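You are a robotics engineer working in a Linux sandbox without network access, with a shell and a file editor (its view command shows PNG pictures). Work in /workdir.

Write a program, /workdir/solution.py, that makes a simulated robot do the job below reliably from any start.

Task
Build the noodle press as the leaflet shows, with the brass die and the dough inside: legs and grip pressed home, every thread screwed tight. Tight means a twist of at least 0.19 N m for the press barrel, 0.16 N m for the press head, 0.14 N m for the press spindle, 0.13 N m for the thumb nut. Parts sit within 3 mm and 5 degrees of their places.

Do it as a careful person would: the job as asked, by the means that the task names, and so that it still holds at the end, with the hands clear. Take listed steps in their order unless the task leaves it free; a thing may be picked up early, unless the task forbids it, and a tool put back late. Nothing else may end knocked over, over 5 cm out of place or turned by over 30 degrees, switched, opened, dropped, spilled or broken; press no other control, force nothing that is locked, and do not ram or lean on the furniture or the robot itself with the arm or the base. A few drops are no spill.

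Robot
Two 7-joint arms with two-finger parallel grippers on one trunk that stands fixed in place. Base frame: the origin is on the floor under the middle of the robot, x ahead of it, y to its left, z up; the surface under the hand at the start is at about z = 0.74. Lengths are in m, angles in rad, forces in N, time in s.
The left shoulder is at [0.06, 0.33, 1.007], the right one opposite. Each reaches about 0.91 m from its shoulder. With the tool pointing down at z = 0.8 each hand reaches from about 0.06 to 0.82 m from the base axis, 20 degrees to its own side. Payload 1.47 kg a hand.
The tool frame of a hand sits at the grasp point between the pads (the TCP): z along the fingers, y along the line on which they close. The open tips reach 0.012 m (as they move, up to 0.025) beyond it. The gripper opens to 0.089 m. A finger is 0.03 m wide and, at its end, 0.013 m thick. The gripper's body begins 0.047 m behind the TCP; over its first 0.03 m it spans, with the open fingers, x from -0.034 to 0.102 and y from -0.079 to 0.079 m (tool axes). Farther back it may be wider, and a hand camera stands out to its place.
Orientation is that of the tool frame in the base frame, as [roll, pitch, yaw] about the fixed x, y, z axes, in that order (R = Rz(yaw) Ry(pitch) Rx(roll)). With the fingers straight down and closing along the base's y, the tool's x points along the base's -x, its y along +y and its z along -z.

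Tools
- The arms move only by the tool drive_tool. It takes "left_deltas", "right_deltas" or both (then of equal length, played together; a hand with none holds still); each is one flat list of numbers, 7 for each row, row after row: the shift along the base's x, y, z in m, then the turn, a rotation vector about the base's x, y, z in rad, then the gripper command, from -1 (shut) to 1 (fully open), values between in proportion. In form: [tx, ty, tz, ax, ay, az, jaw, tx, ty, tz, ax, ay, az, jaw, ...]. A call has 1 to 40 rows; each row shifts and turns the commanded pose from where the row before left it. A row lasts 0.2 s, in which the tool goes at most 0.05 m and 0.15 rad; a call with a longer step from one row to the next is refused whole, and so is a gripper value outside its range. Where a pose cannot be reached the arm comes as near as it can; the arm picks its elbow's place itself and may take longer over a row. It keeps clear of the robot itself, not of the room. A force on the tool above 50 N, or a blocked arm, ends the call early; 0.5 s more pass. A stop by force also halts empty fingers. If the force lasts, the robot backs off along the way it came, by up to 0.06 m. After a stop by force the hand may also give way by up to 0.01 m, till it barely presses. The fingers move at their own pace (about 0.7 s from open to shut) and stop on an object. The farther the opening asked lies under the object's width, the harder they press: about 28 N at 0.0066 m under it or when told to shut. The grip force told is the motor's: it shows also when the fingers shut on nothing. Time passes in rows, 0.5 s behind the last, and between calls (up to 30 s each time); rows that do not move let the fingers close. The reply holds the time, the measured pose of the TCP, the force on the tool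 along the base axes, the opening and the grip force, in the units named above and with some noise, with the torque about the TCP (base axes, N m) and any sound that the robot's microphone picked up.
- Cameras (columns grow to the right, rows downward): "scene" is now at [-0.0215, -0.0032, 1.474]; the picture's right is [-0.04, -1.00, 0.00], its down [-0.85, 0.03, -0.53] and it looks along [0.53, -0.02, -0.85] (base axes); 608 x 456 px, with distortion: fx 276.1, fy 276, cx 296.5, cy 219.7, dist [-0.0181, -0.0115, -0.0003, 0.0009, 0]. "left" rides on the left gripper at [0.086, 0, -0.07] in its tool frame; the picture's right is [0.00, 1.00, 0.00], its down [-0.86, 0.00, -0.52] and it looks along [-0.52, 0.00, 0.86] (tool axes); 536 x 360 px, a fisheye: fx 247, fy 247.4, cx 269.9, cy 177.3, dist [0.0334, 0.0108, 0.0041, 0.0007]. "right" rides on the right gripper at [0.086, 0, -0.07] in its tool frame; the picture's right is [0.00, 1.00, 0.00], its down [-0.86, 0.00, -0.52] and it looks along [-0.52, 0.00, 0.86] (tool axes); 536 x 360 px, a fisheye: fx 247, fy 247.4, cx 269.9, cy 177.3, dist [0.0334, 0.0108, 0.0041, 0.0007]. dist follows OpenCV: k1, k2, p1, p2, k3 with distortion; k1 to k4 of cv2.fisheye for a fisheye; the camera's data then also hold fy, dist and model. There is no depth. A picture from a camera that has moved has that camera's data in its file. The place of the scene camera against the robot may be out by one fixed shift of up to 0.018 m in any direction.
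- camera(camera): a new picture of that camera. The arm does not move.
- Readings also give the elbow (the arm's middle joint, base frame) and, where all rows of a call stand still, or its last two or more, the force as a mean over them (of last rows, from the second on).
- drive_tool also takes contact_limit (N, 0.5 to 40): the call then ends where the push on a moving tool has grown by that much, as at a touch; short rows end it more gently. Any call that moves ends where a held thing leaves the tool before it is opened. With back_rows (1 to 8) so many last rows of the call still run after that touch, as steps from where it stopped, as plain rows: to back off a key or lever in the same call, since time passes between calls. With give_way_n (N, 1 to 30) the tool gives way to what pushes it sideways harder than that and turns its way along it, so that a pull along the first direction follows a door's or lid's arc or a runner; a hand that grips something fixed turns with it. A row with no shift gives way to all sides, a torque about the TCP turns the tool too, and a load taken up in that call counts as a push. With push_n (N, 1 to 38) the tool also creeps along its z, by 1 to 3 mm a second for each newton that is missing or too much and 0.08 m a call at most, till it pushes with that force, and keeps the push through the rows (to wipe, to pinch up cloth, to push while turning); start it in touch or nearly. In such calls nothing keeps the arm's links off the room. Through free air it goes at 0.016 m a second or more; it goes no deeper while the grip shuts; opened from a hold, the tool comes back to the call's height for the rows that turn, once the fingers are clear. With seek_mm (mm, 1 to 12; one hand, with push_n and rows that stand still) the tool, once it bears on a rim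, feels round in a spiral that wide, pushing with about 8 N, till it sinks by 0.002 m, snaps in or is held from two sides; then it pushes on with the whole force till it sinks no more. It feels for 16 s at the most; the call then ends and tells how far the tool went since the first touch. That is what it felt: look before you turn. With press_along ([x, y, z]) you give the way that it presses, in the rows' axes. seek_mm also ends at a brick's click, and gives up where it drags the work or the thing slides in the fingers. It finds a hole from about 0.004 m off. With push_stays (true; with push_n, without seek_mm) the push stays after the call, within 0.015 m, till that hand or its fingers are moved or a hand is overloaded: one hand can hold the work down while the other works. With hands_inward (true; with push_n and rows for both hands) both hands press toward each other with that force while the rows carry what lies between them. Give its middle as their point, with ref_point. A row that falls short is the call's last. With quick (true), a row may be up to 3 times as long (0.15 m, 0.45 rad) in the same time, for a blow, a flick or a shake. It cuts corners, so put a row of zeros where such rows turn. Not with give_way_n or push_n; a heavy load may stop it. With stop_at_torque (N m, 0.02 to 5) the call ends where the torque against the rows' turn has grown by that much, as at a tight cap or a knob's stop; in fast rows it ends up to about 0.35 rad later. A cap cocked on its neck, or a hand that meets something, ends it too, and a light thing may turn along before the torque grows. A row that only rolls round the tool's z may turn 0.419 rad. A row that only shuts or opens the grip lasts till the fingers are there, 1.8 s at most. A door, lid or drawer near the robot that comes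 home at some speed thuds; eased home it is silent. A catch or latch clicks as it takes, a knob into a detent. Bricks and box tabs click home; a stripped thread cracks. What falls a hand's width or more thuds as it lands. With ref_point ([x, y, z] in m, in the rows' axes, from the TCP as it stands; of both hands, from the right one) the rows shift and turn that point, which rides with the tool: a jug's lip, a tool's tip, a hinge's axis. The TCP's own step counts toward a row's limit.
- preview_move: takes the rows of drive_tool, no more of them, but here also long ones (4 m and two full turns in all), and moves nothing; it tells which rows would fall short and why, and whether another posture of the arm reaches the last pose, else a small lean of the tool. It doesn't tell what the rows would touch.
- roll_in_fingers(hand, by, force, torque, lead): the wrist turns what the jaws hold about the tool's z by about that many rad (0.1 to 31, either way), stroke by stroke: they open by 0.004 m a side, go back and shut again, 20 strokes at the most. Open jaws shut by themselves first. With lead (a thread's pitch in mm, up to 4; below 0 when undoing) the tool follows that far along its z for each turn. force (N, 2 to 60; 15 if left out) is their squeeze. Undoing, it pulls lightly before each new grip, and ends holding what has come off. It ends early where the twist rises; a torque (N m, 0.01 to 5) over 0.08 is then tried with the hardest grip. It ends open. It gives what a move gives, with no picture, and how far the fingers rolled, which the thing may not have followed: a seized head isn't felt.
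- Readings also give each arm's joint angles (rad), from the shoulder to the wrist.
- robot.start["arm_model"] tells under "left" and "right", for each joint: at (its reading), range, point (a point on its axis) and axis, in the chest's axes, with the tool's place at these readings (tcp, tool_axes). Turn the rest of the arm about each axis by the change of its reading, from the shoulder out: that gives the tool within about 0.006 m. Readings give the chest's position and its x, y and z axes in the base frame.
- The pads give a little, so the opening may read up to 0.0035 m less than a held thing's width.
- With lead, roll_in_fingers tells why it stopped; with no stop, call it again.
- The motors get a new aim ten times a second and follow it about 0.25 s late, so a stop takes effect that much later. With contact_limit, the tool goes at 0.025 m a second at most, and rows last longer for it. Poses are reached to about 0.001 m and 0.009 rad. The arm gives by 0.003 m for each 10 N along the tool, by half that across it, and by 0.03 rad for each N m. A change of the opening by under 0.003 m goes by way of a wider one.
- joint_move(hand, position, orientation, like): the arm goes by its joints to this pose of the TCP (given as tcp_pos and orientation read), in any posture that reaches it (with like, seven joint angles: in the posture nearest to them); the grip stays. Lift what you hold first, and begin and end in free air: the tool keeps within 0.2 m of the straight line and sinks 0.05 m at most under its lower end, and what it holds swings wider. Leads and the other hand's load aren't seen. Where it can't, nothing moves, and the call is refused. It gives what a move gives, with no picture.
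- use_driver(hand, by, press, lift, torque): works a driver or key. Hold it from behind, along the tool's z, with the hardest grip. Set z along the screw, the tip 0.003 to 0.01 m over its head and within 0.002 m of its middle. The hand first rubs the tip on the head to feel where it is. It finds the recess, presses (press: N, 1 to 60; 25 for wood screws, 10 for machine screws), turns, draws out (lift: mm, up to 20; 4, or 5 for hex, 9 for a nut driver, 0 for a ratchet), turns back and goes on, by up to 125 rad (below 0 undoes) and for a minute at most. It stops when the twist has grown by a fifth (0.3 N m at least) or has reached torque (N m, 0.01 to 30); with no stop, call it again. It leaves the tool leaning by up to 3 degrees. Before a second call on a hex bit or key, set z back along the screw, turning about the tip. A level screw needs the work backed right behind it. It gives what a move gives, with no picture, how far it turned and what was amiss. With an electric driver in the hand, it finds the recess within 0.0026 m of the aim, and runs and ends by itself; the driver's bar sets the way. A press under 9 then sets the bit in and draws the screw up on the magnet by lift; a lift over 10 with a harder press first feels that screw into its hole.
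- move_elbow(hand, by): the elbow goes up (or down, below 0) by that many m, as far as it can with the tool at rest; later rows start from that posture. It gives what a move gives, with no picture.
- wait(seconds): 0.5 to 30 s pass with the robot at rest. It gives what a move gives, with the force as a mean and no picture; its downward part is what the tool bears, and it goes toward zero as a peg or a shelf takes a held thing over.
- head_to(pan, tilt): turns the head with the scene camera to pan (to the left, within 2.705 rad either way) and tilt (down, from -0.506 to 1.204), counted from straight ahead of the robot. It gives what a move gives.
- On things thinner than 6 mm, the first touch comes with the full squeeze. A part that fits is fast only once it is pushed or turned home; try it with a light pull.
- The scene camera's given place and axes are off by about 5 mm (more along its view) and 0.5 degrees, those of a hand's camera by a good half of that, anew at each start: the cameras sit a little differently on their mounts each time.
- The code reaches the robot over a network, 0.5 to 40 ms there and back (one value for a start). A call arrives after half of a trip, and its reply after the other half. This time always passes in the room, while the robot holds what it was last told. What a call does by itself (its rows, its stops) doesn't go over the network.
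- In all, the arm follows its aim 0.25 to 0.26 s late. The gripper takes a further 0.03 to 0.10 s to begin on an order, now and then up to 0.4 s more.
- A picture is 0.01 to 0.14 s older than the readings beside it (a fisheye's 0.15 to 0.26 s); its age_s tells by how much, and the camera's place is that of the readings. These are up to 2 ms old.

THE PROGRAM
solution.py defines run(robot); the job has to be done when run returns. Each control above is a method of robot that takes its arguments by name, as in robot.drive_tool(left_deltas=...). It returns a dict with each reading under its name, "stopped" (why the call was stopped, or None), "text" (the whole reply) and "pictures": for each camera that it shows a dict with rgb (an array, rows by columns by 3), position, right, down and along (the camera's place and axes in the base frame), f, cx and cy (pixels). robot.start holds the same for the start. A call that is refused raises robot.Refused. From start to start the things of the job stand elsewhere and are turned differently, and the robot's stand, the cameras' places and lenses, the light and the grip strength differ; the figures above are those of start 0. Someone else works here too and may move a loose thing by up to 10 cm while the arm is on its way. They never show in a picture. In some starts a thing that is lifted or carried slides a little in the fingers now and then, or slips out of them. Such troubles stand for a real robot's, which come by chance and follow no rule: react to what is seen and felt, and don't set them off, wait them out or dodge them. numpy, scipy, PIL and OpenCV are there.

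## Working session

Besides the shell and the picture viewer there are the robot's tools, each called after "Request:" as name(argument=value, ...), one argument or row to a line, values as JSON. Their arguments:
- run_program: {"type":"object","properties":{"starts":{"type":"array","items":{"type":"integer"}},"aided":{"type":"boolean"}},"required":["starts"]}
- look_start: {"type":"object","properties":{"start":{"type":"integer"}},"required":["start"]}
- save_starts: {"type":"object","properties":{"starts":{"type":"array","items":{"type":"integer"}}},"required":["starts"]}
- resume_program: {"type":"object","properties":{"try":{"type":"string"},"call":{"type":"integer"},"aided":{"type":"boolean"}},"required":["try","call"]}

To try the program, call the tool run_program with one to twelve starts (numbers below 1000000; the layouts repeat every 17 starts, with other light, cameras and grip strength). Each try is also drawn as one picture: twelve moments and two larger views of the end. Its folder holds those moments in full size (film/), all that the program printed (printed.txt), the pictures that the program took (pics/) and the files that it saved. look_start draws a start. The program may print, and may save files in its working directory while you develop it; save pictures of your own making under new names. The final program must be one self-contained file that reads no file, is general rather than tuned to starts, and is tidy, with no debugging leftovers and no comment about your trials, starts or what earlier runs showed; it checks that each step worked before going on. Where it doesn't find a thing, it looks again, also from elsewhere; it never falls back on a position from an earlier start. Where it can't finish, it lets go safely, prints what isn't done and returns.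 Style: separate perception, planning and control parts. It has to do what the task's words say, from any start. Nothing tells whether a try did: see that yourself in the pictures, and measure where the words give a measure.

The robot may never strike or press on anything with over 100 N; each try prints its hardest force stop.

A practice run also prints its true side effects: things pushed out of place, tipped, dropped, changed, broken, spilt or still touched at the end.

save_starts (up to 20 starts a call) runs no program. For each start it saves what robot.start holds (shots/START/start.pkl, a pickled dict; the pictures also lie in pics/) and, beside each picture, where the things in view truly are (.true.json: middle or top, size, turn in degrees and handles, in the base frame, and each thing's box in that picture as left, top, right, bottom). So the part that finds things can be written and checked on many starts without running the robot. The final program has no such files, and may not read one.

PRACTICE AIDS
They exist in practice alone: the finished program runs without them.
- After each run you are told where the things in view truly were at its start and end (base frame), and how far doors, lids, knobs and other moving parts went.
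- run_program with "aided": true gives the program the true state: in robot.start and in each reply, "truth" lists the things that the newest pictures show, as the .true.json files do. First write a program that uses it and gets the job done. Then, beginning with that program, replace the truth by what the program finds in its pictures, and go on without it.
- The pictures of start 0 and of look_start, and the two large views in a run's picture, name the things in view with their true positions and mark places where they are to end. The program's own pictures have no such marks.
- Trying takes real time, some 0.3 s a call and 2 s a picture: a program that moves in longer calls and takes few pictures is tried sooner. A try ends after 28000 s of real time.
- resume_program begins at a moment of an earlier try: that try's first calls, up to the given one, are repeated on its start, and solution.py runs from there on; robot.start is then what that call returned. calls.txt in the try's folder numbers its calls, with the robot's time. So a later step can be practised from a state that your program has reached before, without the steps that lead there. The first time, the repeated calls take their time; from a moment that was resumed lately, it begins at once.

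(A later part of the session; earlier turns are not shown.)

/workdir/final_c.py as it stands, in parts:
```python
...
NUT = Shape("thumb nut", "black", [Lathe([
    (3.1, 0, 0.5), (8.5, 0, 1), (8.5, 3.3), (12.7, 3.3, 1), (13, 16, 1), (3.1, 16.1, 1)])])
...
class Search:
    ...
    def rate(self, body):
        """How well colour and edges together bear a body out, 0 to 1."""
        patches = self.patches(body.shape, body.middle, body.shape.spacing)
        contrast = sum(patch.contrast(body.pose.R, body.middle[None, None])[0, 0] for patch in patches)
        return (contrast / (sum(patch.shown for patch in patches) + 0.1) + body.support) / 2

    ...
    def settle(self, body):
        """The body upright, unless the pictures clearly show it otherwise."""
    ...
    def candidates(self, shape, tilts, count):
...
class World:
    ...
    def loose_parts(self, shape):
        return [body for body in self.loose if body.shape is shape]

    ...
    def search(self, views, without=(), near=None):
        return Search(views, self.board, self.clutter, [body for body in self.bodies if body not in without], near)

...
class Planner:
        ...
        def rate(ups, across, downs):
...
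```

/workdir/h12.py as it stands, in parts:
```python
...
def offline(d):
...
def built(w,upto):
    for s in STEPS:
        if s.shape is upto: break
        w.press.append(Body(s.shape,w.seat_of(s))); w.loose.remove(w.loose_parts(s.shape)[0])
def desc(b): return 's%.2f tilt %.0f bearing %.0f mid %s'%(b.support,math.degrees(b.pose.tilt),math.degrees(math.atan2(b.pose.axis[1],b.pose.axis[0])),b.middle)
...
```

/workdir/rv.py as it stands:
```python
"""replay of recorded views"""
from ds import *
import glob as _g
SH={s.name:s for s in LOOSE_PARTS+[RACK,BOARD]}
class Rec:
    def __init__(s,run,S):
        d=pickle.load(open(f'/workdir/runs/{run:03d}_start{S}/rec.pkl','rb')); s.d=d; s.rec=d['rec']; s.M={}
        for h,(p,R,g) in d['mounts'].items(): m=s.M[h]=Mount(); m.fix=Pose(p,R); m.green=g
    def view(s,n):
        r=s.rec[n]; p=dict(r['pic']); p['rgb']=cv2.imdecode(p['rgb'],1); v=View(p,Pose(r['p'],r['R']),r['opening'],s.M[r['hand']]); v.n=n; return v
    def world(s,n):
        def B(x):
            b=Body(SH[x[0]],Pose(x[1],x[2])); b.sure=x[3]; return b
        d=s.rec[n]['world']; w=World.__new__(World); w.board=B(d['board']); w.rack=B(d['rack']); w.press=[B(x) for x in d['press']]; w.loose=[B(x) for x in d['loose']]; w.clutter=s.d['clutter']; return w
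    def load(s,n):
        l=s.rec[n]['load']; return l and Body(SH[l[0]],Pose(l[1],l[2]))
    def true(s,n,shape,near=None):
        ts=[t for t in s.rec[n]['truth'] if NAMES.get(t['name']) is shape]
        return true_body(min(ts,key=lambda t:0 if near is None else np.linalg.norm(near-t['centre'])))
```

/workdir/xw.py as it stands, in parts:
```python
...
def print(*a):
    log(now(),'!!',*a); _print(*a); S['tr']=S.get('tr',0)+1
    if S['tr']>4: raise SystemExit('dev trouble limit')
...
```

View /workdir/m1.png

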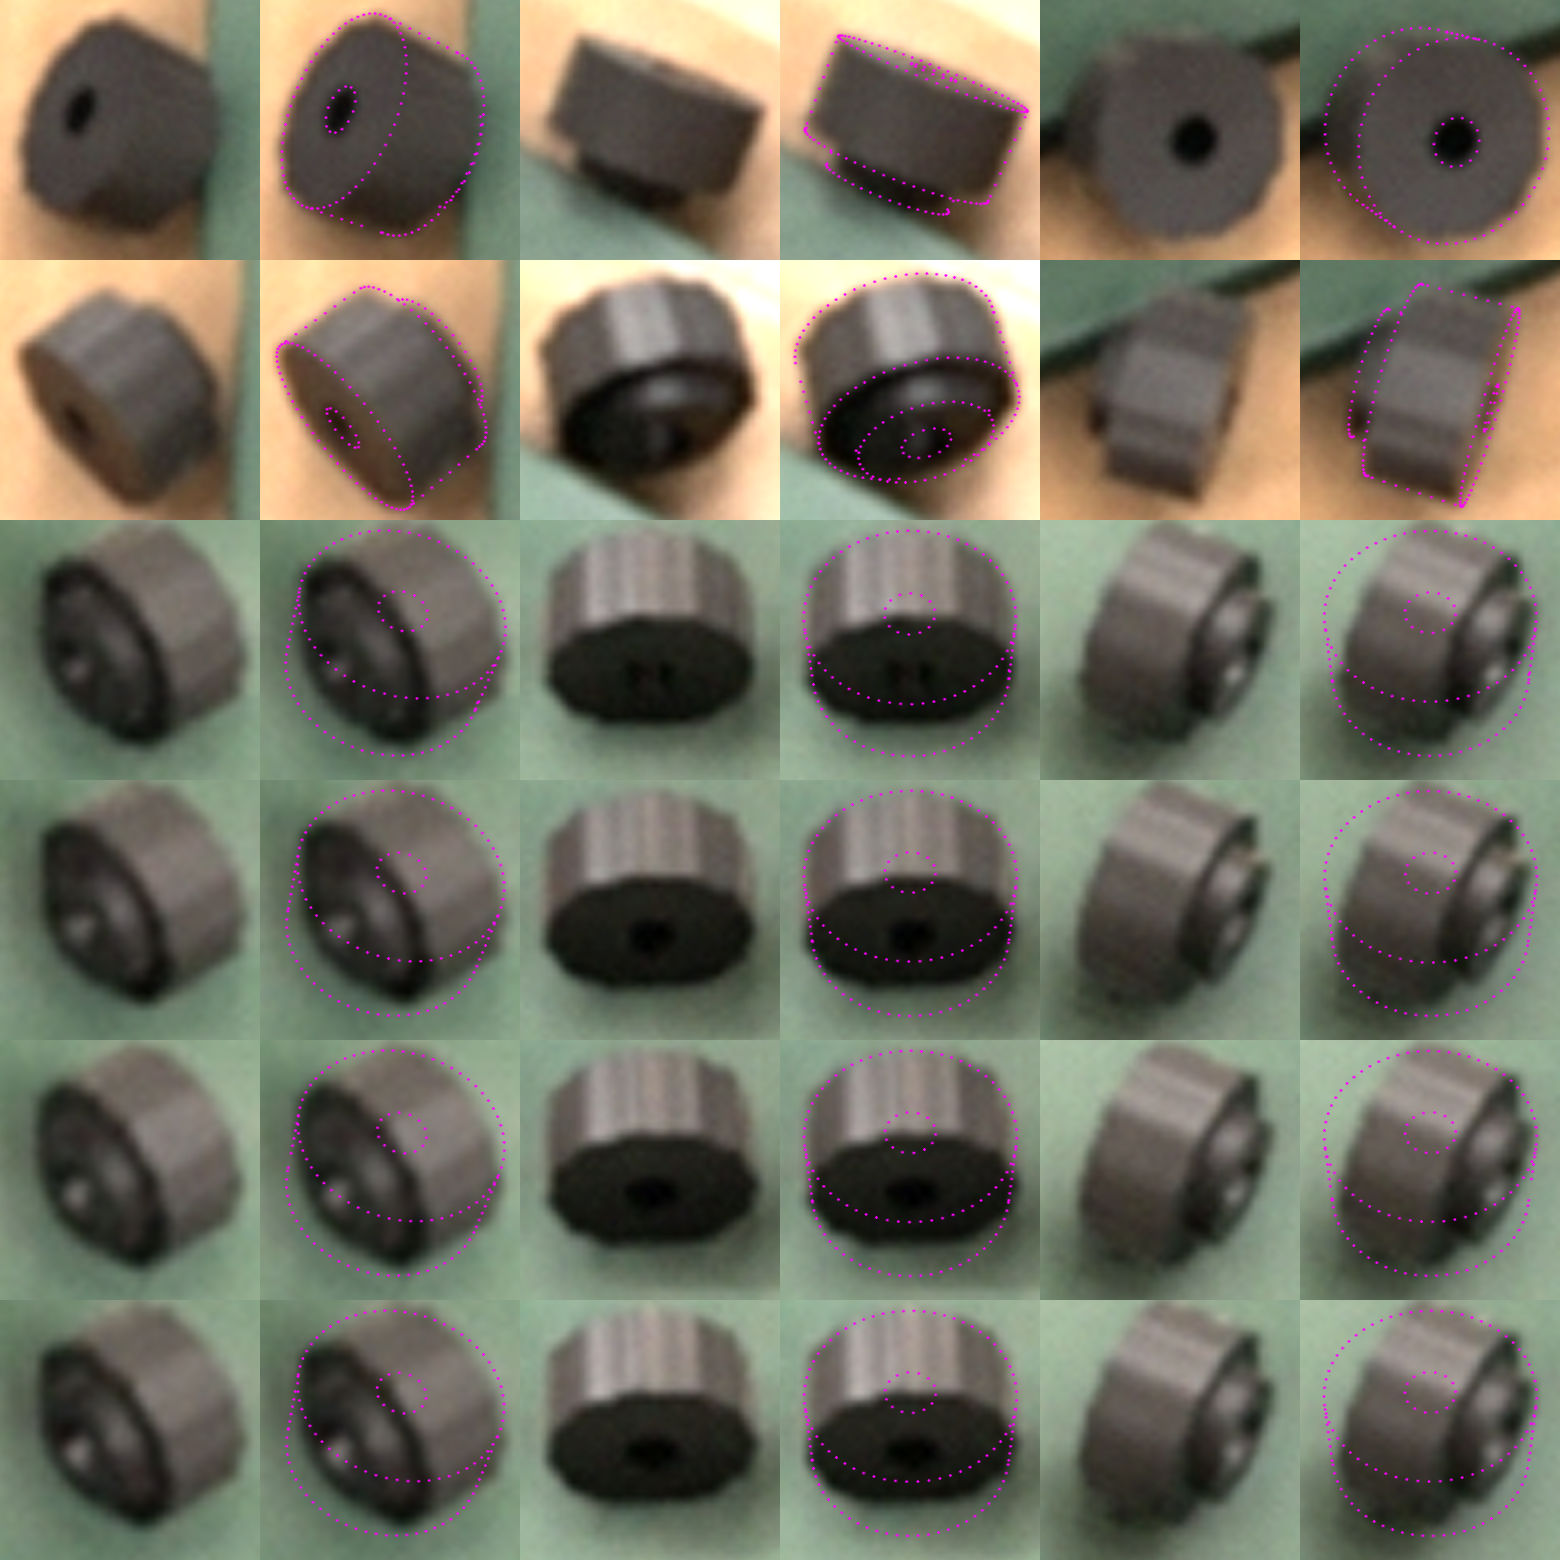

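```bash
cd /workdir; cat src/32_search.py; cat h12.py; cmp solution.py final_c.py && echo same
```

```text
NEVER_INVERTED = (DISH, DOUGH, STEEL_DIE)      # for these, upside down is no different or past help


def orientations(shape, tilts, step=0.35):
    """The orientations at these tilts that look different from one another."""
    spins = np.arange(0, shape.period - 0.01, step * 0.75) if shape.period > 2 else [0.0]
    for tilt in tilts:
        count = max(1, round(2 * math.pi * math.sin(tilt) / step))
        for bearing in np.arange(count) * 2 * math.pi / count:
            for spin in spins:
                yield yaw_turn(bearing) @ turn([0, tilt, 0]) @ yaw_turn(spin)


def nudged(body):
    """Copies of a body to start fits from; one with arms is also turned a little, as like edges lie side by side."""
    angles = (0.0, -0.09, 0.09) if body.shape in (COLLAR, CRANK) else (0.0,)
    return [Body(body.shape, body.pose.turned(turn(angle * body.pose.axis), body.middle)) for angle in angles]


def end_for_end(body):
    """A body's poses with its two ends exchanged: one that keeps its middle in place, and one that keeps its bulk."""
    pivots = body.middle, body.pose.apply([0, 0, np.median(body.shape.surface()[:, 2])])
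    return [body.pose.turned(turn(math.pi * body.pose.R[:, 0]), pivot) for pivot in pivots]


def reversed_die(body, views):
    """Whether close views of the die show its plain underside where its holes should be, or the other way round."""
    disc = level_grid((-0.017, -0.017), (0.0171, 0.0171), MM, 0.0)
    votes = 0.0
    for view in views:
        way = view.camera.p - body.middle
        facing = unit(way) @ body.pose.axis
        end = disc + body.shape.height * (facing > 0) * UP
        shown = body.visible(view, end.reshape(-1, 3)) & (np.linalg.norm(disc, axis=2).ravel() < 0.0145)
        if np.linalg.norm(way) < 0.24 and abs(facing) > 0.5 and shown.sum() > 200:
            tone = view.sample(view.tone, view.project(body.pose.apply(end)))
            ripple = (cv2.GaussianBlur(tone, None, 0.8) - cv2.GaussianBlur(tone, None, 2.0)).reshape(-1, 3)[shown]
            votes += np.sign(facing) * np.clip(np.sqrt(np.sum(ripple ** 2) / len(ripple)) - 0.085, -0.05, 0.05)
    return votes < 0


def best_of(rated):
    """Of pairs (rating, thing), the pair with the highest rating."""
    return max(rated, key=lambda pair: pair[0])


def depth_picture(view, body):
    """How far from the camera the body is at each pixel; infinite beside it."""
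    points = body.points()
    pixels = np.round(view.project(points)).astype(int)
    distances = np.linalg.norm(points - view.camera.p, axis=1)
    inside = ((pixels >= 0) & (pixels < view.size)).all(1)
    depth = np.full(view.size[::-1], np.inf, np.float32)
    if inside.any():
        np.minimum.at(depth, (pixels[inside, 1], pixels[inside, 0]), distances[inside])
        gaps = math.ceil(1.2 * body.shape.spacing * view.focal[0] / distances[inside].min())
        depth = cv2.dilate(cv2.erode(depth, np.ones((2 * gaps + 3,) * 2)), np.ones((2 * gaps + 1,) * 2))
    return depth


def gap_between(body, other):
    if np.linalg.norm(other.middle - body.middle) > 0.25:
        return 1.0
    return cKDTree(other.points()).query(body.points())[0].min() - other.shape.spacing / 2


class Patch:
    """What one view shows round a spot, on a square grid across the line of sight."""

    def __init__(self, view, evidence, depth, shape, spot, reach):
        self.shape, self.spot, self.cell = shape, spot, max(1.25 * shape.spacing, 2 * MM)
        self.distance = np.linalg.norm(spot - view.camera.p)
        self.axes = swing(UP, (spot - view.camera.p) / self.distance)
        self.half = math.ceil(1.1 * np.linalg.norm(shape.surface() - shape.middle, axis=1).max() / self.cell) + 3
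        self.reach = math.ceil(reach / self.cell)
        line = np.arange(-self.half - self.reach, self.half + self.reach + 1) * self.cell
        pixels = view.project(spot + line[:, None, None] * self.axes[:, 0] + line[:, None] * self.axes[:, 1])
        in_front = cv2.remap(depth, pixels.astype(np.float32), None, cv2.INTER_NEAREST) < self.distance - 0.01
        self.evidence = view.sample(evidence, pixels, cv2.BORDER_CONSTANT) * ~in_front
        self.shown = float(np.mean(self.evidence != 0))

    def template(self, R):
        """Positive over the part's silhouette and negative in a band round it."""
        local = (self.shape.coloured() - self.shape.middle) @ (R.T @ self.axes)
        cells = np.round(local[:, :2] / (self.cell * (1 + local[:, 2:] / self.distance))).astype(int) + self.half
        inside = np.zeros((2 * self.half + 1,) * 2, np.uint8)
        inside[tuple(np.clip(cells, 0, 2 * self.half).T)] = 1
        inside = cv2.morphologyEx(inside, cv2.MORPH_CLOSE, np.ones((3, 3)))
        band = cv2.dilate(inside, np.ones((5, 5))) - inside
        return (inside / inside.sum() - band / max(1, band.sum())).astype(np.float32)

    def contrast(self, R, middles):
        """How well the part's colour fills its silhouette and stops at it, with its middle at these places."""
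        scores = cv2.matchTemplate(self.evidence, self.template(R), cv2.TM_CCORR)
        local = (middles - self.spot).astype(np.float32) @ self.axes.astype(np.float32)
        cells = local[..., 1::-1] / (self.cell * (1 + local[..., 2:] / self.distance)) + self.reach
        return View.sample(scores, cells, cv2.BORDER_CONSTANT)


class Search:
    """Looks for parts in some views, in what the bodies known so far leave unexplained."""

    CELL = 0.005
    LEVELS = np.arange(0.008, 0.11, 0.01)

    def __init__(self, views, board, clutter, known, near=None):
        self.views, self.board, self.clutter, self.near, self.known = views, board, clutter, near, []
        self.depths = [np.full(view.size[::-1], np.inf, np.float32) for view in views]
        self.taken = [{} for _ in views]
        self._evidence, self._votes = {}, {}
        for body in known:
            self.explain(body)

    def ground(self):
        """A grid on the table round the board, or round the place that the search is near."""
        low, high = np.array([-0.235, -0.5]), np.array([0.33, 0.5])
        if self.near is not None:
            centre = np.clip(self.board.pose.local(self.near)[:2], low, high)
            low, high = np.maximum(low, centre - 0.16), np.minimum(high, centre + 0.16)
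        return self.board.pose.apply(level_grid(low, high, self.CELL, 0.0))

    def free(self):
        return cKDTree(self.clutter[:, :2]).query(self.ground[..., :2])[0] > 0.008

    def sight_lines(self):
        """For each view, the pixels and the distances of the levels over the grid."""
        points = (self.ground + self.LEVELS[:, None, None, None] * UP).reshape(-1, *self.ground.shape[1:])
        return [(view.project(points).astype(np.float32),
                 np.linalg.norm(points - view.camera.p, axis=-1).astype(np.float32)) for view in self.views]

    def explain(self, body):
        self.known.append(body)
        for view, depth, taken in zip(self.views, self.depths, self.taken):
            own = depth_picture(view, body)
            np.minimum(depth, own, out=depth)
            for colour in lookalikes(body.shape.colour):
                taken[colour] = np.isfinite(own) | taken.get(colour, False)
        self._evidence, self._votes = {}, {}

    def evidence(self, colour):
        """For each view, from -0.5 to 0.5 how each pixel speaks for the colour; 0 where it tells nothing."""
        if colour not in self._evidence:
            self._evidence[colour] = [
                ((view.chance(colour) - 0.5) * view.open_pixels * np.logical_not(taken.get(colour, False)))
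                .astype(np.float32) for view, taken in zip(self.views, self.taken)]
        return self._evidence[colour]

    def spots(self, shape, count):
        """Places over which most views agree on the part's colour, in a blob of about its size."""
        if shape.colour not in self._votes:
            total = weight = 0.0
            for evidence, depth, (pixels, distance) in zip(self.evidence(shape.colour), self.depths, self.sight_lines):
                said = View.sample(evidence, pixels, cv2.BORDER_CONSTANT)
                counts = (said != 0) & (cv2.remap(depth, pixels, None, cv2.INTER_NEAREST) > distance - 0.01)
                counts = counts * (0.3 / np.maximum(distance, 0.2)) ** 2
                total, weight = total + counts * (said + 0.5), weight + counts
            self._votes[shape.colour] = (total / (weight + 0.3)).reshape(len(self.LEVELS), *self.free.shape) ** 2
        plan = self._votes[shape.colour][self.LEVELS < shape.height + 0.035].max(0) * self.free
        blur = 0.22 * (shape.high - shape.low)[:2].min() / self.CELL + 0.4
        blobs = ndimage.gaussian_filter(plan, blur) - 0.7 * ndimage.gaussian_filter(plan, 2 * blur)
        peaks = np.argwhere((blobs == ndimage.maximum_filter(blobs, 5)) & (blobs > 0.03))
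        return [self.ground[i, j] for i, j in sorted(peaks, key=lambda peak: -blobs[tuple(peak)])[:count]]

    def patches(self, shape, spot, reach):
        layers = dict(zip(self.views, zip(self.evidence(shape.colour), self.depths)))
        return [Patch(view, *layers[view], shape, spot, reach) for view in nearest_views(self.views, spot)]

    def floors(self, places, margin):
        """The lowest and the highest floor within the margin of these places."""
        low, high = np.full((2, len(places)), TABLE)
        for body in [self.board] + self.known:
            local = body.pose.local(places)
            if body.shape is BASE:
                beyond, levels = np.hypot(local[:, 0], local[:, 1]) - BASE.high[0], (BASE_PLATE, BASE_PLATE)
            elif body.shape in (BOARD, RACK):
                beyond = (np.abs(local[:, :2]) - body.shape.high[:2]).max(1)
                levels = (RACK_HOLES if body.shape is RACK else BOARD.height, body.shape.height)
            else:
                continue
            low[beyond < -margin], high[beyond < margin] = body.pose.p[2] + np.array(levels)
        return np.array([low, high])

    def guess(self, shape, spot, span, turns, steps=()):
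        """Score and body of the pose near a spot, resting on one of the floors, whose silhouettes fit best.

        The best of the given orientations is then varied by those steps.
        """
        patches = self.patches(shape, spot, span + 0.015)
        if not patches:
            return 0.0, None
        places = spot * [1, 1, 0] + level_grid((-span, -span), (span, span), patches[0].cell, 0.0).reshape(-1, 3)
        places = places + self.floors(places, 0.025 if steps else 0.004)[..., None] * UP

        def best_place(R):
            middles = places - ((shape.surface() - shape.middle) @ R[2]).min() * UP
            scores = sum(patch.contrast(R, middles) for patch in patches) / (len(patches) + 0.1)
            index = np.unravel_index(scores.argmax(), scores.shape)
            return scores[index], Pose(middles[index] - R @ shape.middle, R)

        score, pose = best_of(map(best_place, turns))
        for step in steps if score > 0.15 else ():
            axes = [[math.cos(a), math.sin(a), 0] for a in THIRDS] + [UP] * (shape.period > 2)
            tries = [best_place(turn(sign * step * np.array(axis)) @ pose.R) for axis in axes for sign in (-1, 1)]
            score, pose = best_of(tries + [(score, pose)])
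        return score, Body(shape, pose)

    def rate(self, body):
        """How well colour and edges together bear a body out, 0 to 1."""
        patches = self.patches(body.shape, body.middle, body.shape.spacing)
        contrast = sum(patch.contrast(body.pose.R, body.middle[None, None])[0, 0] for patch in patches)
        return (contrast / (sum(patch.shown for patch in patches) + 0.1) + body.support) / 2

    def sharpen(self, body, tie):
        """Fits a body to the edges; gives its rating and itself. In close views the edges may lie farther off."""
        body.covers = [other for other in self.known if np.linalg.norm(other.middle - body.middle) < 0.16]
        views, start = nearest_views(self.views, body.middle), body.pose
        refine([([body], views, tie)], (2.5, 2, 1.5, 1.5, 1, 0.8), coarse=2)
        if self.near is not None and body.support < 0.55:
            other = best_fit(body, [start], views, tie, (6, 5, 4, 3, 3, 2, 1.5, 1, 0.8), coarse=2)
            body = other if other.support > body.support + 0.03 else body
        return self.rate(body), body

    def right_way_round(self, *pair):
        """Of a body and its reverse, the one that accounts for more edges; in doubt, the more upright one."""
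        upper, lower = sorted(pair, key=lambda body: body.pose.tilt)
        views = nearest_views(self.views, upper.middle)
        if upper.shape is DIE:
            return lower if reversed_die(upper, views) else upper
        a, b = (best_fit(body, [body.pose], views, PROPPED, (2, 1.5, 1, 0.8)) for body in (upper, lower))
        gain = (b.support - 0.35) * b.shown / (a.shown + 1) - (a.support - 0.35)
        return lower if gain > 0.08 * upper.pose.axis[2] else upper

    def propped(self, body):
        """Whether the board's edge or another thing could hold the body at a slant."""
        points = body.points()
        beyond = (np.abs(self.board.pose.local(points)[:, :2]) - BOARD.high[:2]).max(1)
        return beyond.min() < 0 < beyond.max() or any(gap_between(body, other) < 0.004 for other in self.known)

    def settle(self, body):
        """The body upright, unless the pictures clearly show it otherwise."""
        shape, invertible = body.shape, body.shape not in NEVER_INVERTED
        span = 0.006 + 0.15 * (shape.high - shape.low).max()
        upper, lower = sorted((body.pose, end_for_end(body)[0]), key=lambda pose: pose.tilt)
        level, slanted = [], []
        for pose, way in [(upper, UP)] + [(lower, -UP)] * invertible:
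            R = swing(pose.axis, way) @ pose.R
            guessed = self.guess(shape, body.middle, span, [R])[1] or Body(shape, Pose(pose.p, R))
            level.append(best_of(self.sharpen(start, STANDING) for start in nudged(guessed)))
        if body.pose.tilt > 1.2 or self.propped(body):
            _, varied = self.guess(shape, body.middle, span, [body.pose.R], (0.25, 0.15, 0.1))
            for pose in [body.pose, (varied or body).pose] + end_for_end(body) * invertible:
                rating, option = self.sharpen(Body(shape, pose), FREE)
                slanted.append((rating - (0.025 if abs(option.pose.axis[2]) < math.cos(0.1) else 0.12), option))
        best = best_of(level + slanted)
        if not invertible:
            return best[1]
        if best in level:
            return self.right_way_round(*[option for _, option in level])
        reverse = best_of(self.sharpen(Body(shape, pose), FREE) for pose in end_for_end(best[1]))
        return self.right_way_round(best[1], reverse[1])

    def clashes(self, body):
        points = body.points()
        return any(other.shape is not RACK and np.linalg.norm(other.middle - body.middle) < 0.15 and
                   cKDTree(other.points()).query(points, distance_upper_bound=0.003)[0].clip(0, 1).mean() < 0.7
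                   for other in self.known)

    def candidates(self, shape, tilts, count):
        tilts = [tilt for tilt in tilts if tilt < 1.6 or shape not in NEVER_INVERTED]
        span = 0.008 + 0.2 * (shape.high - shape.low)[:2].max() + 0.35 * shape.height * np.sin(tilts).max()
        height = 0.01 + shape.middle[2] * np.abs(np.cos(tilts)).mean()
        turns, steps = list(orientations(shape, tilts)), (0.2, 0.12) if max(tilts) > 0 else ()
        guesses = [self.guess(shape, spot + height * UP, span, turns, steps) for spot in self.spots(shape, count)]
        guesses.sort(key=lambda pair: -pair[0])
        return [self.sharpen(body, FREE if steps else STANDING)
                for score, body in guesses[:2 + LOOSE_PARTS.count(shape)] if score > 0.15]

    def find(self, shapes, steepest=math.pi):
        """Bodies, tilted by so much at most, for as many of these shapes as can be told; the surest come first."""
        missing, found = list(shapes), []
        least = 0.45 if self.near is None else 0.4
        for tilts, needed in (((0.0,), 0.6), ((0.0, 0.35), 0.58), (np.arange(0, steepest + 0.1, math.pi / 8), least)):
            candidates = [pair for shape in dict.fromkeys(missing)
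                          for pair in self.candidates(shape, tilts, 3 + sum(
                              other.colour in lookalikes(shape.colour) for other in missing))]
            for _, body in sorted(candidates, key=lambda pair: -pair[0]):
                if body.shape in missing and body.support > 0.2 and not self.clashes(body) and self.rate(body) > needed:
                    body = self.settle(body)
                    body.sure = body.pose.tilt < 0.02 and self.rate(body) > 0.54
                    missing.remove(body.shape)
                    found.append(body)
                    self.explain(body)
        return found


"""offline world from the pics of a clean run"""
from vt import *
import os
def offline(d):
    M={'left':Mount(),'right':Mount()}
    fs=[f for f in sorted(glob.glob(d+'/pics/*_[lr]*.png')) if '/000_' not in f]
    V=lambda f,o=0.089: loadview(f,M['left' if 'left' in f else 'right'],o)
    get=lambda n,o=0.089: V(glob.glob(d+'/pics/%03d_*.png'%n)[0],o)
    c=d+'/off.pkl'
    if not os.path.exists(c):
        w=World([V(f) for f in fs[:12]]); w.calibrate([V(f) for f in fs[:18]])
        pickle.dump(({h:(m.fix.p,m.fix.R,m.green) for h,m in M.items()},[(b.shape.name,b.pose.p,b.pose.R) for b in [w.board]+w.bodies],w.clutter),open(c,'wb'))
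    ms,bs,cl=pickle.load(open(c,'rb')); SH={s.name:s for s in LOOSE_PARTS+[RACK,BOARD]}
    for h,(p,R,g) in ms.items(): M[h].fix=Pose(p,R); M[h].green=g
    B=[Body(SH[n],Pose(p,R)) for n,p,R in bs]
    w=World.__new__(World); w.board,w.rack,w.press,w.loose,w.clutter=B[0],B[1],[B[2]],B[3:],cl
    for b in w.loose: b.sure=True
    return w,get
def built(w,upto):
    for s in STEPS:
        if s.shape is upto: break
        w.press.append(Body(s.shape,w.seat_of(s))); w.loose.remove(w.loose_parts(s.shape)[0])
def desc(b): return 's%.2f tilt %.0f bearing %.0f mid %s'%(b.support,math.degrees(b.pose.tilt),math.degrees(math.atan2(b.pose.axis[1],b.pose.axis[0])),b.middle)
if __name__=='__main__':
    w,get=offline('runs/035_start232'); built(w,NUT); n=w.loose_parts(NUT)[0]; print('survey',desc(n)); w.loose.remove(n)
    ims=[]
    for ns,place in (((341,346,350),(0.276,-0.185,0.755)),((362,364,368),(0.276,-0.185,0.755)),((388,392,394),(0.48,0.07,0.76)),((403,407,409),(0.48,0.07,0.76)),((417,421,423),(0.48,0.07,0.76)),((462,466,468),(0.48,0.07,0.76))):
        vs=[get(k) for k in ns]
        f=w.search(vs,(),np.array(place)).find([NUT]); print(ns,[desc(b) for b in f])
        for v in vs: ims+=[overlay(v,f,size=260,gain=2.5,draw=False),overlay(v,f,size=260,gain=2.5)]
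    sheet(ims,n=6)
same
```

```bash
cd /workdir; cat src/34_world.py; cat g24.py; ls runs | tail -20
```

```text
IN_PLACE = stiffness([0.00015, 0.00015, 0.004], [0.02, 0.02, 0.1])
ON_PARENT = stiffness([0.0007, 0.0007, 1e-5], [1e-4, 1e-4, 0.05])
AS_GRASPED = stiffness([0.001] * 3, [0.01] * 3)
LOOSELY_FITTED = (DISH, DIE, DOUGH, PISTON, CRANK, GRIP)      # these do not tell where the press stands
CRANK_DROOP = 0.17      # until the nut is on, the crank hangs askew on its square


class Trouble(Exception):
    """Something did not go as planned."""


class World:
    """What is known of the table and the things on it."""

    def __init__(self, views):
        """Reads a survey of the table."""
        for mount in {view.mount for view in views}:
            mount.balance([view for view in views if view.mount is mount])
        self.board = find_board(views)
        self.rack = self.board and find_rack(views, self.board)
        if not self.rack:
            raise Trouble("the board with its rack is not to be seen")
        self.clutter = find_clutter(views, self.board)
        self.press, self.loose = [self.find_base(views)], []
        self.calibrate(views, (3, 3, 2, 1.5, 1, 1))
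        self.loose = self.search(views).find(self.missing(), steepest=math.pi / 2)

    @property
    def bodies(self):
        return [self.rack] + self.press + self.loose

    def fitted(self, shape):
        return next(body for body in self.press if body.shape is shape)

    def loose_parts(self, shape):
        return [body for body in self.loose if body.shape is shape]

    def missing(self):
        shapes = list(LOOSE_PARTS)
        for body in self.press + self.loose:
            shapes.remove(body.shape)
        return shapes

    def on_board(self, points, margin=0.0):
        return (np.abs(self.board.pose.local(points)[..., :2]) < BOARD.high[:2] - margin).all(-1)

    def find_base(self, views):
        base = find_base(views, self.board)
        if not base:
            raise Trouble("the base is not to be seen")
        return base

    def search(self, views, without=(), near=None):
        return Search(views, self.board, self.clutter, [body for body in self.bodies if body not in without], near)

    def cover(self, bodies, extra=()):
        """Tells these bodies what may hide them."""
        for body in bodies:
            body.covers = [other for other in self.bodies + list(extra)
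                           if other is not body and np.linalg.norm(other.middle - body.middle) < 0.25]

    def calibrate(self, views, reaches=(2.5, 2, 1.5, 1, 1, 0.8, 0.8)):
        """Fits the cameras' mounts together with the places of the things that stand upright."""
        mounts = list(dict.fromkeys(view.mount for view in views))
        standing = [body for body in self.bodies if body.pose.tilt < 0.02]
        self.cover(standing)
        refine([([body], views, STANDING) for body in [self.board] + standing], reaches, mounts)

    def confirm(self, body, views):
        """Whether a loose part still lies about where it was; its pose is measured anew."""
        search, standing = self.search(views, [body]), abs(body.pose.axis[2]) > math.cos(0.02)
        starts = nudged(body) + [standing and search.guess(body.shape, body.middle, 0.01, [body.pose.R])[1]]
        rating, seen = max((search.sharpen(start, STANDING if standing else PROPPED) for start in starts if start),
                           key=lambda pair: pair[0] + pair[1].support)
        there = (rating > 0.33 and seen.support > 0.42 and np.linalg.norm(seen.middle - body.middle) < 0.012
                 and not (body.shape is DIE and reversed_die(seen, views)))
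        if there:
            body.pose, body.support = seen.pose, seen.support
        return there

    def revise(self, views):
        """After a new survey: finds the press, and the loose parts that are no longer where they were."""
        if not self.locate_press(views):
            self.find_press(views)
        self.loose = [body for body in self.loose if body.sure and self.confirm(body, views)]
        self.loose += self.search(views).find(self.missing())

    def find_near(self, shape, views, place):
        """Looks for a part in close views of a place, and for those of its neighbours that have gone from theirs."""
        gone = [body for body in self.loose
                if np.linalg.norm(body.middle - place) < 0.1 and not (body.sure and self.confirm(body, views))]
        found = self.search(views, gone, place).find([shape] + [body.shape for body in gone])
        shapes = [body.shape for body in found]
        for body in gone:
            body.sure = False
            if body.shape in shapes:
                shapes.remove(body.shape)
                self.loose.remove(body)
        for body in found:
            body.sure = np.linalg.norm(body.middle - place) < 0.1
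        self.loose += found
        return shape in shapes

    def locate_press(self, views, held=()):
        """Measures where the press stands; false, with nothing changed, if it is not about where it was."""
        frame = [body for body in self.press if body.shape not in LOOSELY_FITTED]
        copies = [Body(body.shape, body.pose) for body in frame]
        self.cover(frame, held)
        for copy, body in zip(copies, frame):
            copy.covers = body.covers
        refine([(copies, views, STANDING)], (2.5, 2, 1.5, 1, 1, 0.8))
        frame[0].support = sum(copy.support * copy.shown for copy in copies) / sum(copy.shown + 1 for copy in copies)
        there = frame[0].support > 0.4 and np.linalg.norm(copies[0].pose.p - frame[0].pose.p) < 0.005
        if there:
            self.move_press(copies[0].pose)
        return there

    def move_press(self, pose):
        old = self.press[0].pose
        change = Pose([*pose.p[:2], old.p[2]], yaw_turn(pose.yaw)) @ Pose(old.p, yaw_turn(old.yaw)).inverse()
        for body in self.press:
            body.pose = change @ body.pose

    def find_press(self, views):
        """Looks for the base anew; of its three like turns, takes the one at which the parts on it show."""
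        old, found = self.press[0].pose, self.find_base(views).pose
        yaw = old.yaw + wrap(found.yaw - old.yaw, BASE.period)
        options = []
        for third in THIRDS:
            self.move_press(Pose(found.p, yaw_turn(yaw + third)))
            self.locate_press(views)
            self.cover(self.press)
            refine([(self.press, views, STANDING)], (0.8,))
            options.append((sum(body.support for body in self.press) + 0.2 * (third == 0), self.press[0].pose))
        self.move_press(max(options, key=lambda option: option[0])[1])

    def seat_of(self, step, views=(), held=()):
        """The pose at which a step's part is to end, measured on its parent in these views."""
        parent = Body(step.parent, self.fitted(step.parent).pose)
        if views:
            self.cover([self.fitted(step.parent)], held)
            parent.covers = self.fitted(step.parent).covers
            refine([([parent], views, ON_PARENT)], (1.5, 1, 0.8))
        return parent.pose @ step.seat

    def measure_turn(self, body, views, offsets):
        """Measures how a part of the press is turned about its axis, starting from these offsets."""
        self.cover([body])
        seen = best_fit(body, [body.pose @ Pose(R=yaw_turn(offset)) for offset in offsets], views, TURNING)
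        body.pose = Pose(body.pose.p, yaw_turn(seen.pose.yaw))

    def measure_dish(self, views):
        """The dish as the views show it, in its ring or knocked out of it."""
        dish = self.fitted(DISH)
        self.cover([dish])
        seated = best_fit(dish, [dish.pose], views, PROPPED)
        if seated.support > 0.6:
            return seated
        shifts = level_grid((-0.04, -0.04), (0.041, 0.041), 0.01, 0.003).reshape(-1, 3)
        knocked = best_fit(dish, map(dish.pose.shifted, shifts), views, FREE, (4, 3, 2, 1.5, 1, 0.8))
        return knocked if knocked.support > seated.support + 0.1 else seated

    def measure_fitted(self, body, step, views):
        """The part as the views show it at or over its seat."""
        self.cover([body])
        start = body.pose @ Pose(R=turn([0, CRANK_DROOP * (body.shape is CRANK), 0]))
        heights = np.arange(0, min(step.entry, 0.02) + 0.003, 0.005)
        tries = [Body(body.shape, start.raised(height), body.covers) for height in heights]
        for attempt in tries:
            refine([([attempt], views, FREE if body.shape is DISH else IN_PLACE)], (3, 2, 1.5, 1, 1, 0.8))
        tries[0].support += 0.04
        return max(tries, key=lambda attempt: attempt.support)


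def measure_grip(body, grip, view, keen):
    """How a part sits in the fingers, whose pads leave it free only in their plane.

    One view tells this less well than the grasp did, so only a clear slide counts; with keen, half as much does.
    """
    tool, play = view.tool, 0.06 if body.shape is DISH else 0.01
    tie = stiffness([0.001, 0.0005, 0.002], [play, 0.04, play], tool.R)

    def slid(across, along, angle):
        return tool @ grip.turned(turn([0, angle, 0]), np.array([0, 0, 0.015])).shifted([across, 0, along])

    seen = best_fit(body, [tool @ grip], [view], AS_GRASPED, (1.5, 1, 0.8))
    for slides in [(0, 0, 0)], itertools.product((-0.004, 0, 0.004), (0, 0.005, 0.01), (-0.2, 0, 0.2)):
        other = best_fit(body, itertools.starmap(slid, slides), [view], tie, (4, 3, 2, 1.5, 1, 0.8))
        seen = other if other.support > seen.support + 0.08 else seen
        if seen.support > 0.55:
            break
    measured = tool.inverse() @ seen.pose
    changes = np.r_[(measured.p - grip.p) / [0.0036, 0.0025, 0.003], rotvec(measured.R @ grip.R.T) / 0.125]
    return measured if np.abs(changes).max() > (0.5 if keen else 1) and seen.support > 0.35 else grip


from rv import *
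from multiprocessing import Pool
def job(a):
    run,S=a; R=Rec(run,S); groups=[]; out=[]
    for n,r in enumerate(R.rec):
        if r['where'][-2:]==['seek','look_round']:
            if groups and groups[-1][-1]==n-1 and len(groups[-1])<3: groups[-1].append(n)
            else: groups.append([n])
    last=None
    for g in groups:
        w=R.world(g[0]); vs=[R.view(n) for n in g]; place=np.mean([v.tool.p for v in vs],0); place[2]=0.77
        ms=[s for s in w.missing() if s is not STEEL_DIE]
        if not ms: continue
        sh=min(ms,key=lambda s:[x.shape for x in STEPS].index(s))
        try: t=R.true(g[-1],sh,place)
        except ValueError: continue
        key=(sh.name,tuple(t.t['centre']))
        if key==last or np.linalg.norm((np.array(t.t['centre'])-place)[:2])>0.13: continue
        last=key; t0=time.time(); f=w.search(vs,near=place).find([sh])
        if not f: out.append(f"{S} v{g[0]} {sh.name} NONE true tilt {t.t['tilt']} {t.t['centre']}"); continue
        b=f[0]; e=np.linalg.norm(b.pose.apply((sh.low+sh.high)/2)-t.t['centre'])*1e3; dt=math.degrees(b.pose.tilt)-t.t['tilt']
        bad=(e>3 and sh is not COLLAR) or abs(dt)>7
        out.append(f"{S} v{g[0]} {sh.name} s{b.support:.2f} e{e:.1f} tilt {math.degrees(b.pose.tilt):.0f}/{t.t['tilt']} {time.time()-t0:.0f}s" if bad or t.t['tilt']>100 else '.')
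    return out
if __name__=='__main__':
  jobs=[(int(d[5:8]),int(d.split('start')[1])) for d in sorted(glob.glob('runs/0[23]*_start*'))[::-1] if glob.glob(d+'/rec.pkl') and int(d[5:8])>=int(sys.argv[1])]
  with Pool(2,maxtasksperchild=1) as p:
    for o in p.imap(job,jobs): print(' | '.join(o).replace(' | .','.'),flush=True)
034_start215
034_start216
034_start217
034_start218
034_start219
034_start220
034_start221
034_start225
035_start229
035_start230
035_start231
035_start232
035_start233
035_start234
035_start235
035_start236
035_start237
035_start238
035_start239
035_start240
```

```bash
cd /workdir; export OMP_NUM_THREADS=1 OPENBLAS_NUM_THREADS=1; cat runs/035_start232/printed.txt; cat > h13.py <<'E'
from h12 import *
w,get=offline('runs/035_start232'); built(w,NUT); n=w.loose_parts(NUT)[0]; w.loose.remove(n)
for ns,place in (((388,392,394),(0.48,0.07,0.76)),((403,407,409),(0.48,0.07,0.76)),((417,421,423),(0.48,0.07,0.76)),((462,466,468),(0.48,0.07,0.76))):
    vs=[get(k) for k in ns]
    s=w.search(vs,(),np.array(place))
    print(ns)
    for tilts in ((0.0,),(0.0,0.35),np.arange(0,math.pi+0.1,math.pi/8)):
        for r,b in s.candidates(NUT,tilts,4):
            print('   pass',len(tilts),'rate %.2f'%r,desc(b))
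            if len(tilts)>2:
                b2=s.settle(b); print('        settled','rate %.2f'%s.rate(b2),desc(b2))
E
python3 h13.py; cat vt.py | head -40
```

```text
Fitting the thumb nut: the thumb nut slipped out of the fingers.
Fitting the thumb nut: it cannot be gripped along its axis.
Stopped: the thumb nut is not to be seen. Not in place: thumb nut, grip.
(388, 392, 394)
   pass 1 rate 0.55 s0.37 tilt 0 bearing 24 mid [0.4794 0.0659 0.758 ]
   pass 2 rate 0.58 s0.42 tilt 18 bearing -60 mid [0.4797 0.0662 0.759 ]
   pass 9 rate 0.56 s0.38 tilt 16 bearing -121 mid [0.4793 0.0662 0.7588]
        settled rate 0.55 s0.37 tilt 0 bearing 13 mid [0.4795 0.066  0.758 ]
   pass 9 rate 0.38 s0.34 tilt 65 bearing -98 mid [ 0.3107 -0.0984  0.7521]
        settled rate 0.38 s0.35 tilt 68 bearing -98 mid [ 0.311  -0.0982  0.7519]
(403, 407, 409)
   pass 1 rate 0.54 s0.36 tilt 0 bearing 59 mid [0.4791 0.0661 0.758 ]
   pass 2 rate 0.53 s0.34 tilt 5 bearing -176 mid [0.479  0.066  0.7583]
   pass 9 rate 0.55 s0.38 tilt 19 bearing -65 mid [0.4794 0.0661 0.7583]
        settled rate 0.54 s0.36 tilt 0 bearing 44 mid [0.4793 0.066  0.758 ]
(417, 421, 423)
   pass 1 rate 0.53 s0.34 tilt 0 bearing 155 mid [0.4792 0.0659 0.758 ]
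   pass 2 rate 0.58 s0.45 tilt 28 bearing 87 mid [0.4802 0.0651 0.7599]
   pass 9 rate 0.56 s0.39 tilt 19 bearing -66 mid [0.4797 0.066  0.7587]
        settled rate 0.53 s0.34 tilt 0 bearing 6 mid [0.4796 0.0657 0.758 ]
(462, 466, 468)
   pass 1 rate 0.52 s0.33 tilt 0 bearing 158 mid [0.4791 0.0661 0.758 ]
   pass 2 rate 0.57 s0.42 tilt 28 bearing 87 mid [0.4804 0.065  0.7599]
   pass 9 rate 0.56 s0.39 tilt 19 bearing -60 mid [0.48   0.0661 0.7585]
        settled rate 0.52 s0.32 tilt 0 bearing 12 mid [0.48   0.0657 0.758 ]
   pass 9 rate 0.23 s0.23 tilt 53 bearing -86 mid [ 0.3025 -0.0983  0.7545]
        settled rate 0.34 s0.44 tilt 53 bearing -92 mid [ 0.3025 -0.0989  0.7546]
"""dev tools on top of the sources"""
import glob,json,pickle,re,sys,time
exec(''.join(open(f).read() for f in sorted(glob.glob('/workdir/src/[0-3]*.py'))))
np.set_printoptions(precision=4,suppress=True,linewidth=160)
DOWN=np.array([[-1.,0,0],[0,1,0],[0,0,-1]])
CAMPOSE=Pose([0.086,0,-0.07],np.array([[0,1,0],[-0.8558,0,-0.5173],[-0.5173,0,0.8558]]).T)
def loadview(f,mount,opening=0.089):
    f=f[:-4] if f.endswith('.png') else f
    p=json.load(open(f+'.json')); p['rgb']=cv2.imread(f+'.png')[:,:,::-1].copy()
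    v=View(p,Pose(),opening,mount); v.tool=v.given@CAMPOSE.inverse(); v.name=f; return v
def overlay(v,bodies,centre=None,half=None,size=400,gain=1.3,draw=True):
    b=bodies[0]; c=v.project(b.middle if centre is None else np.array(centre))
    if half is None:
        pp=v.project(b.points()); half=max(12,np.abs(pp-c).max()*1.15)
    s=size/(2*half)
    M=np.array([[-s,0,size/2+s*c[0]],[0,-s,size/2+s*c[1]]])
    im=cv2.warpAffine(np.clip(v.rgb[:,:,::-1]*gain,0,255).astype(np.uint8),M,(size,size),flags=cv2.INTER_CUBIC)
    for b in bodies if draw else ():
        pts=b.outline(v)[0]
        for q in v.project(b.pose.apply(pts))@M[:,:2].T+M[:,2]:
            cv2.circle(im,(int(q[0]*16),int(q[1]*16)),12,(255,0,255),-1,cv2.LINE_AA,4)
    return im
def sheet(ims,f='/workdir/m1.png',n=5):
    ims=list(ims)
    while len(ims)%n and len(ims)>n: ims.append(ims[0]*0)
    cv2.imwrite(f,np.vstack([np.hstack(ims[i:i+n]) for i in range(0,len(ims),n)]))
def tune(pairs,reach=1.2):
    """per circle: suggested radius and height changes from the residuals of (body,view) pairs"""
    acc={}
    sh=pairs[0][0].shape
    names=[]
    for si,so in enumerate(sh.solids):
        if isinstance(so,Lathe): names+=[(f'L({r*1e3:.1f},{z*1e3:.1f})',so.at) for (r,z),w in zip(so.outline,so.weights) if w]
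        else: names+=[(None,None)]*12
    fl=sh.samples()[4]
    for b,v in pairs:
        o=b.outline(v)
        if len(o[0])<4: continue
        m=Match(v,b,o,reach); sl=m.slopes@b.pose.R
        for i,n in enumerate(m.numbers):
```

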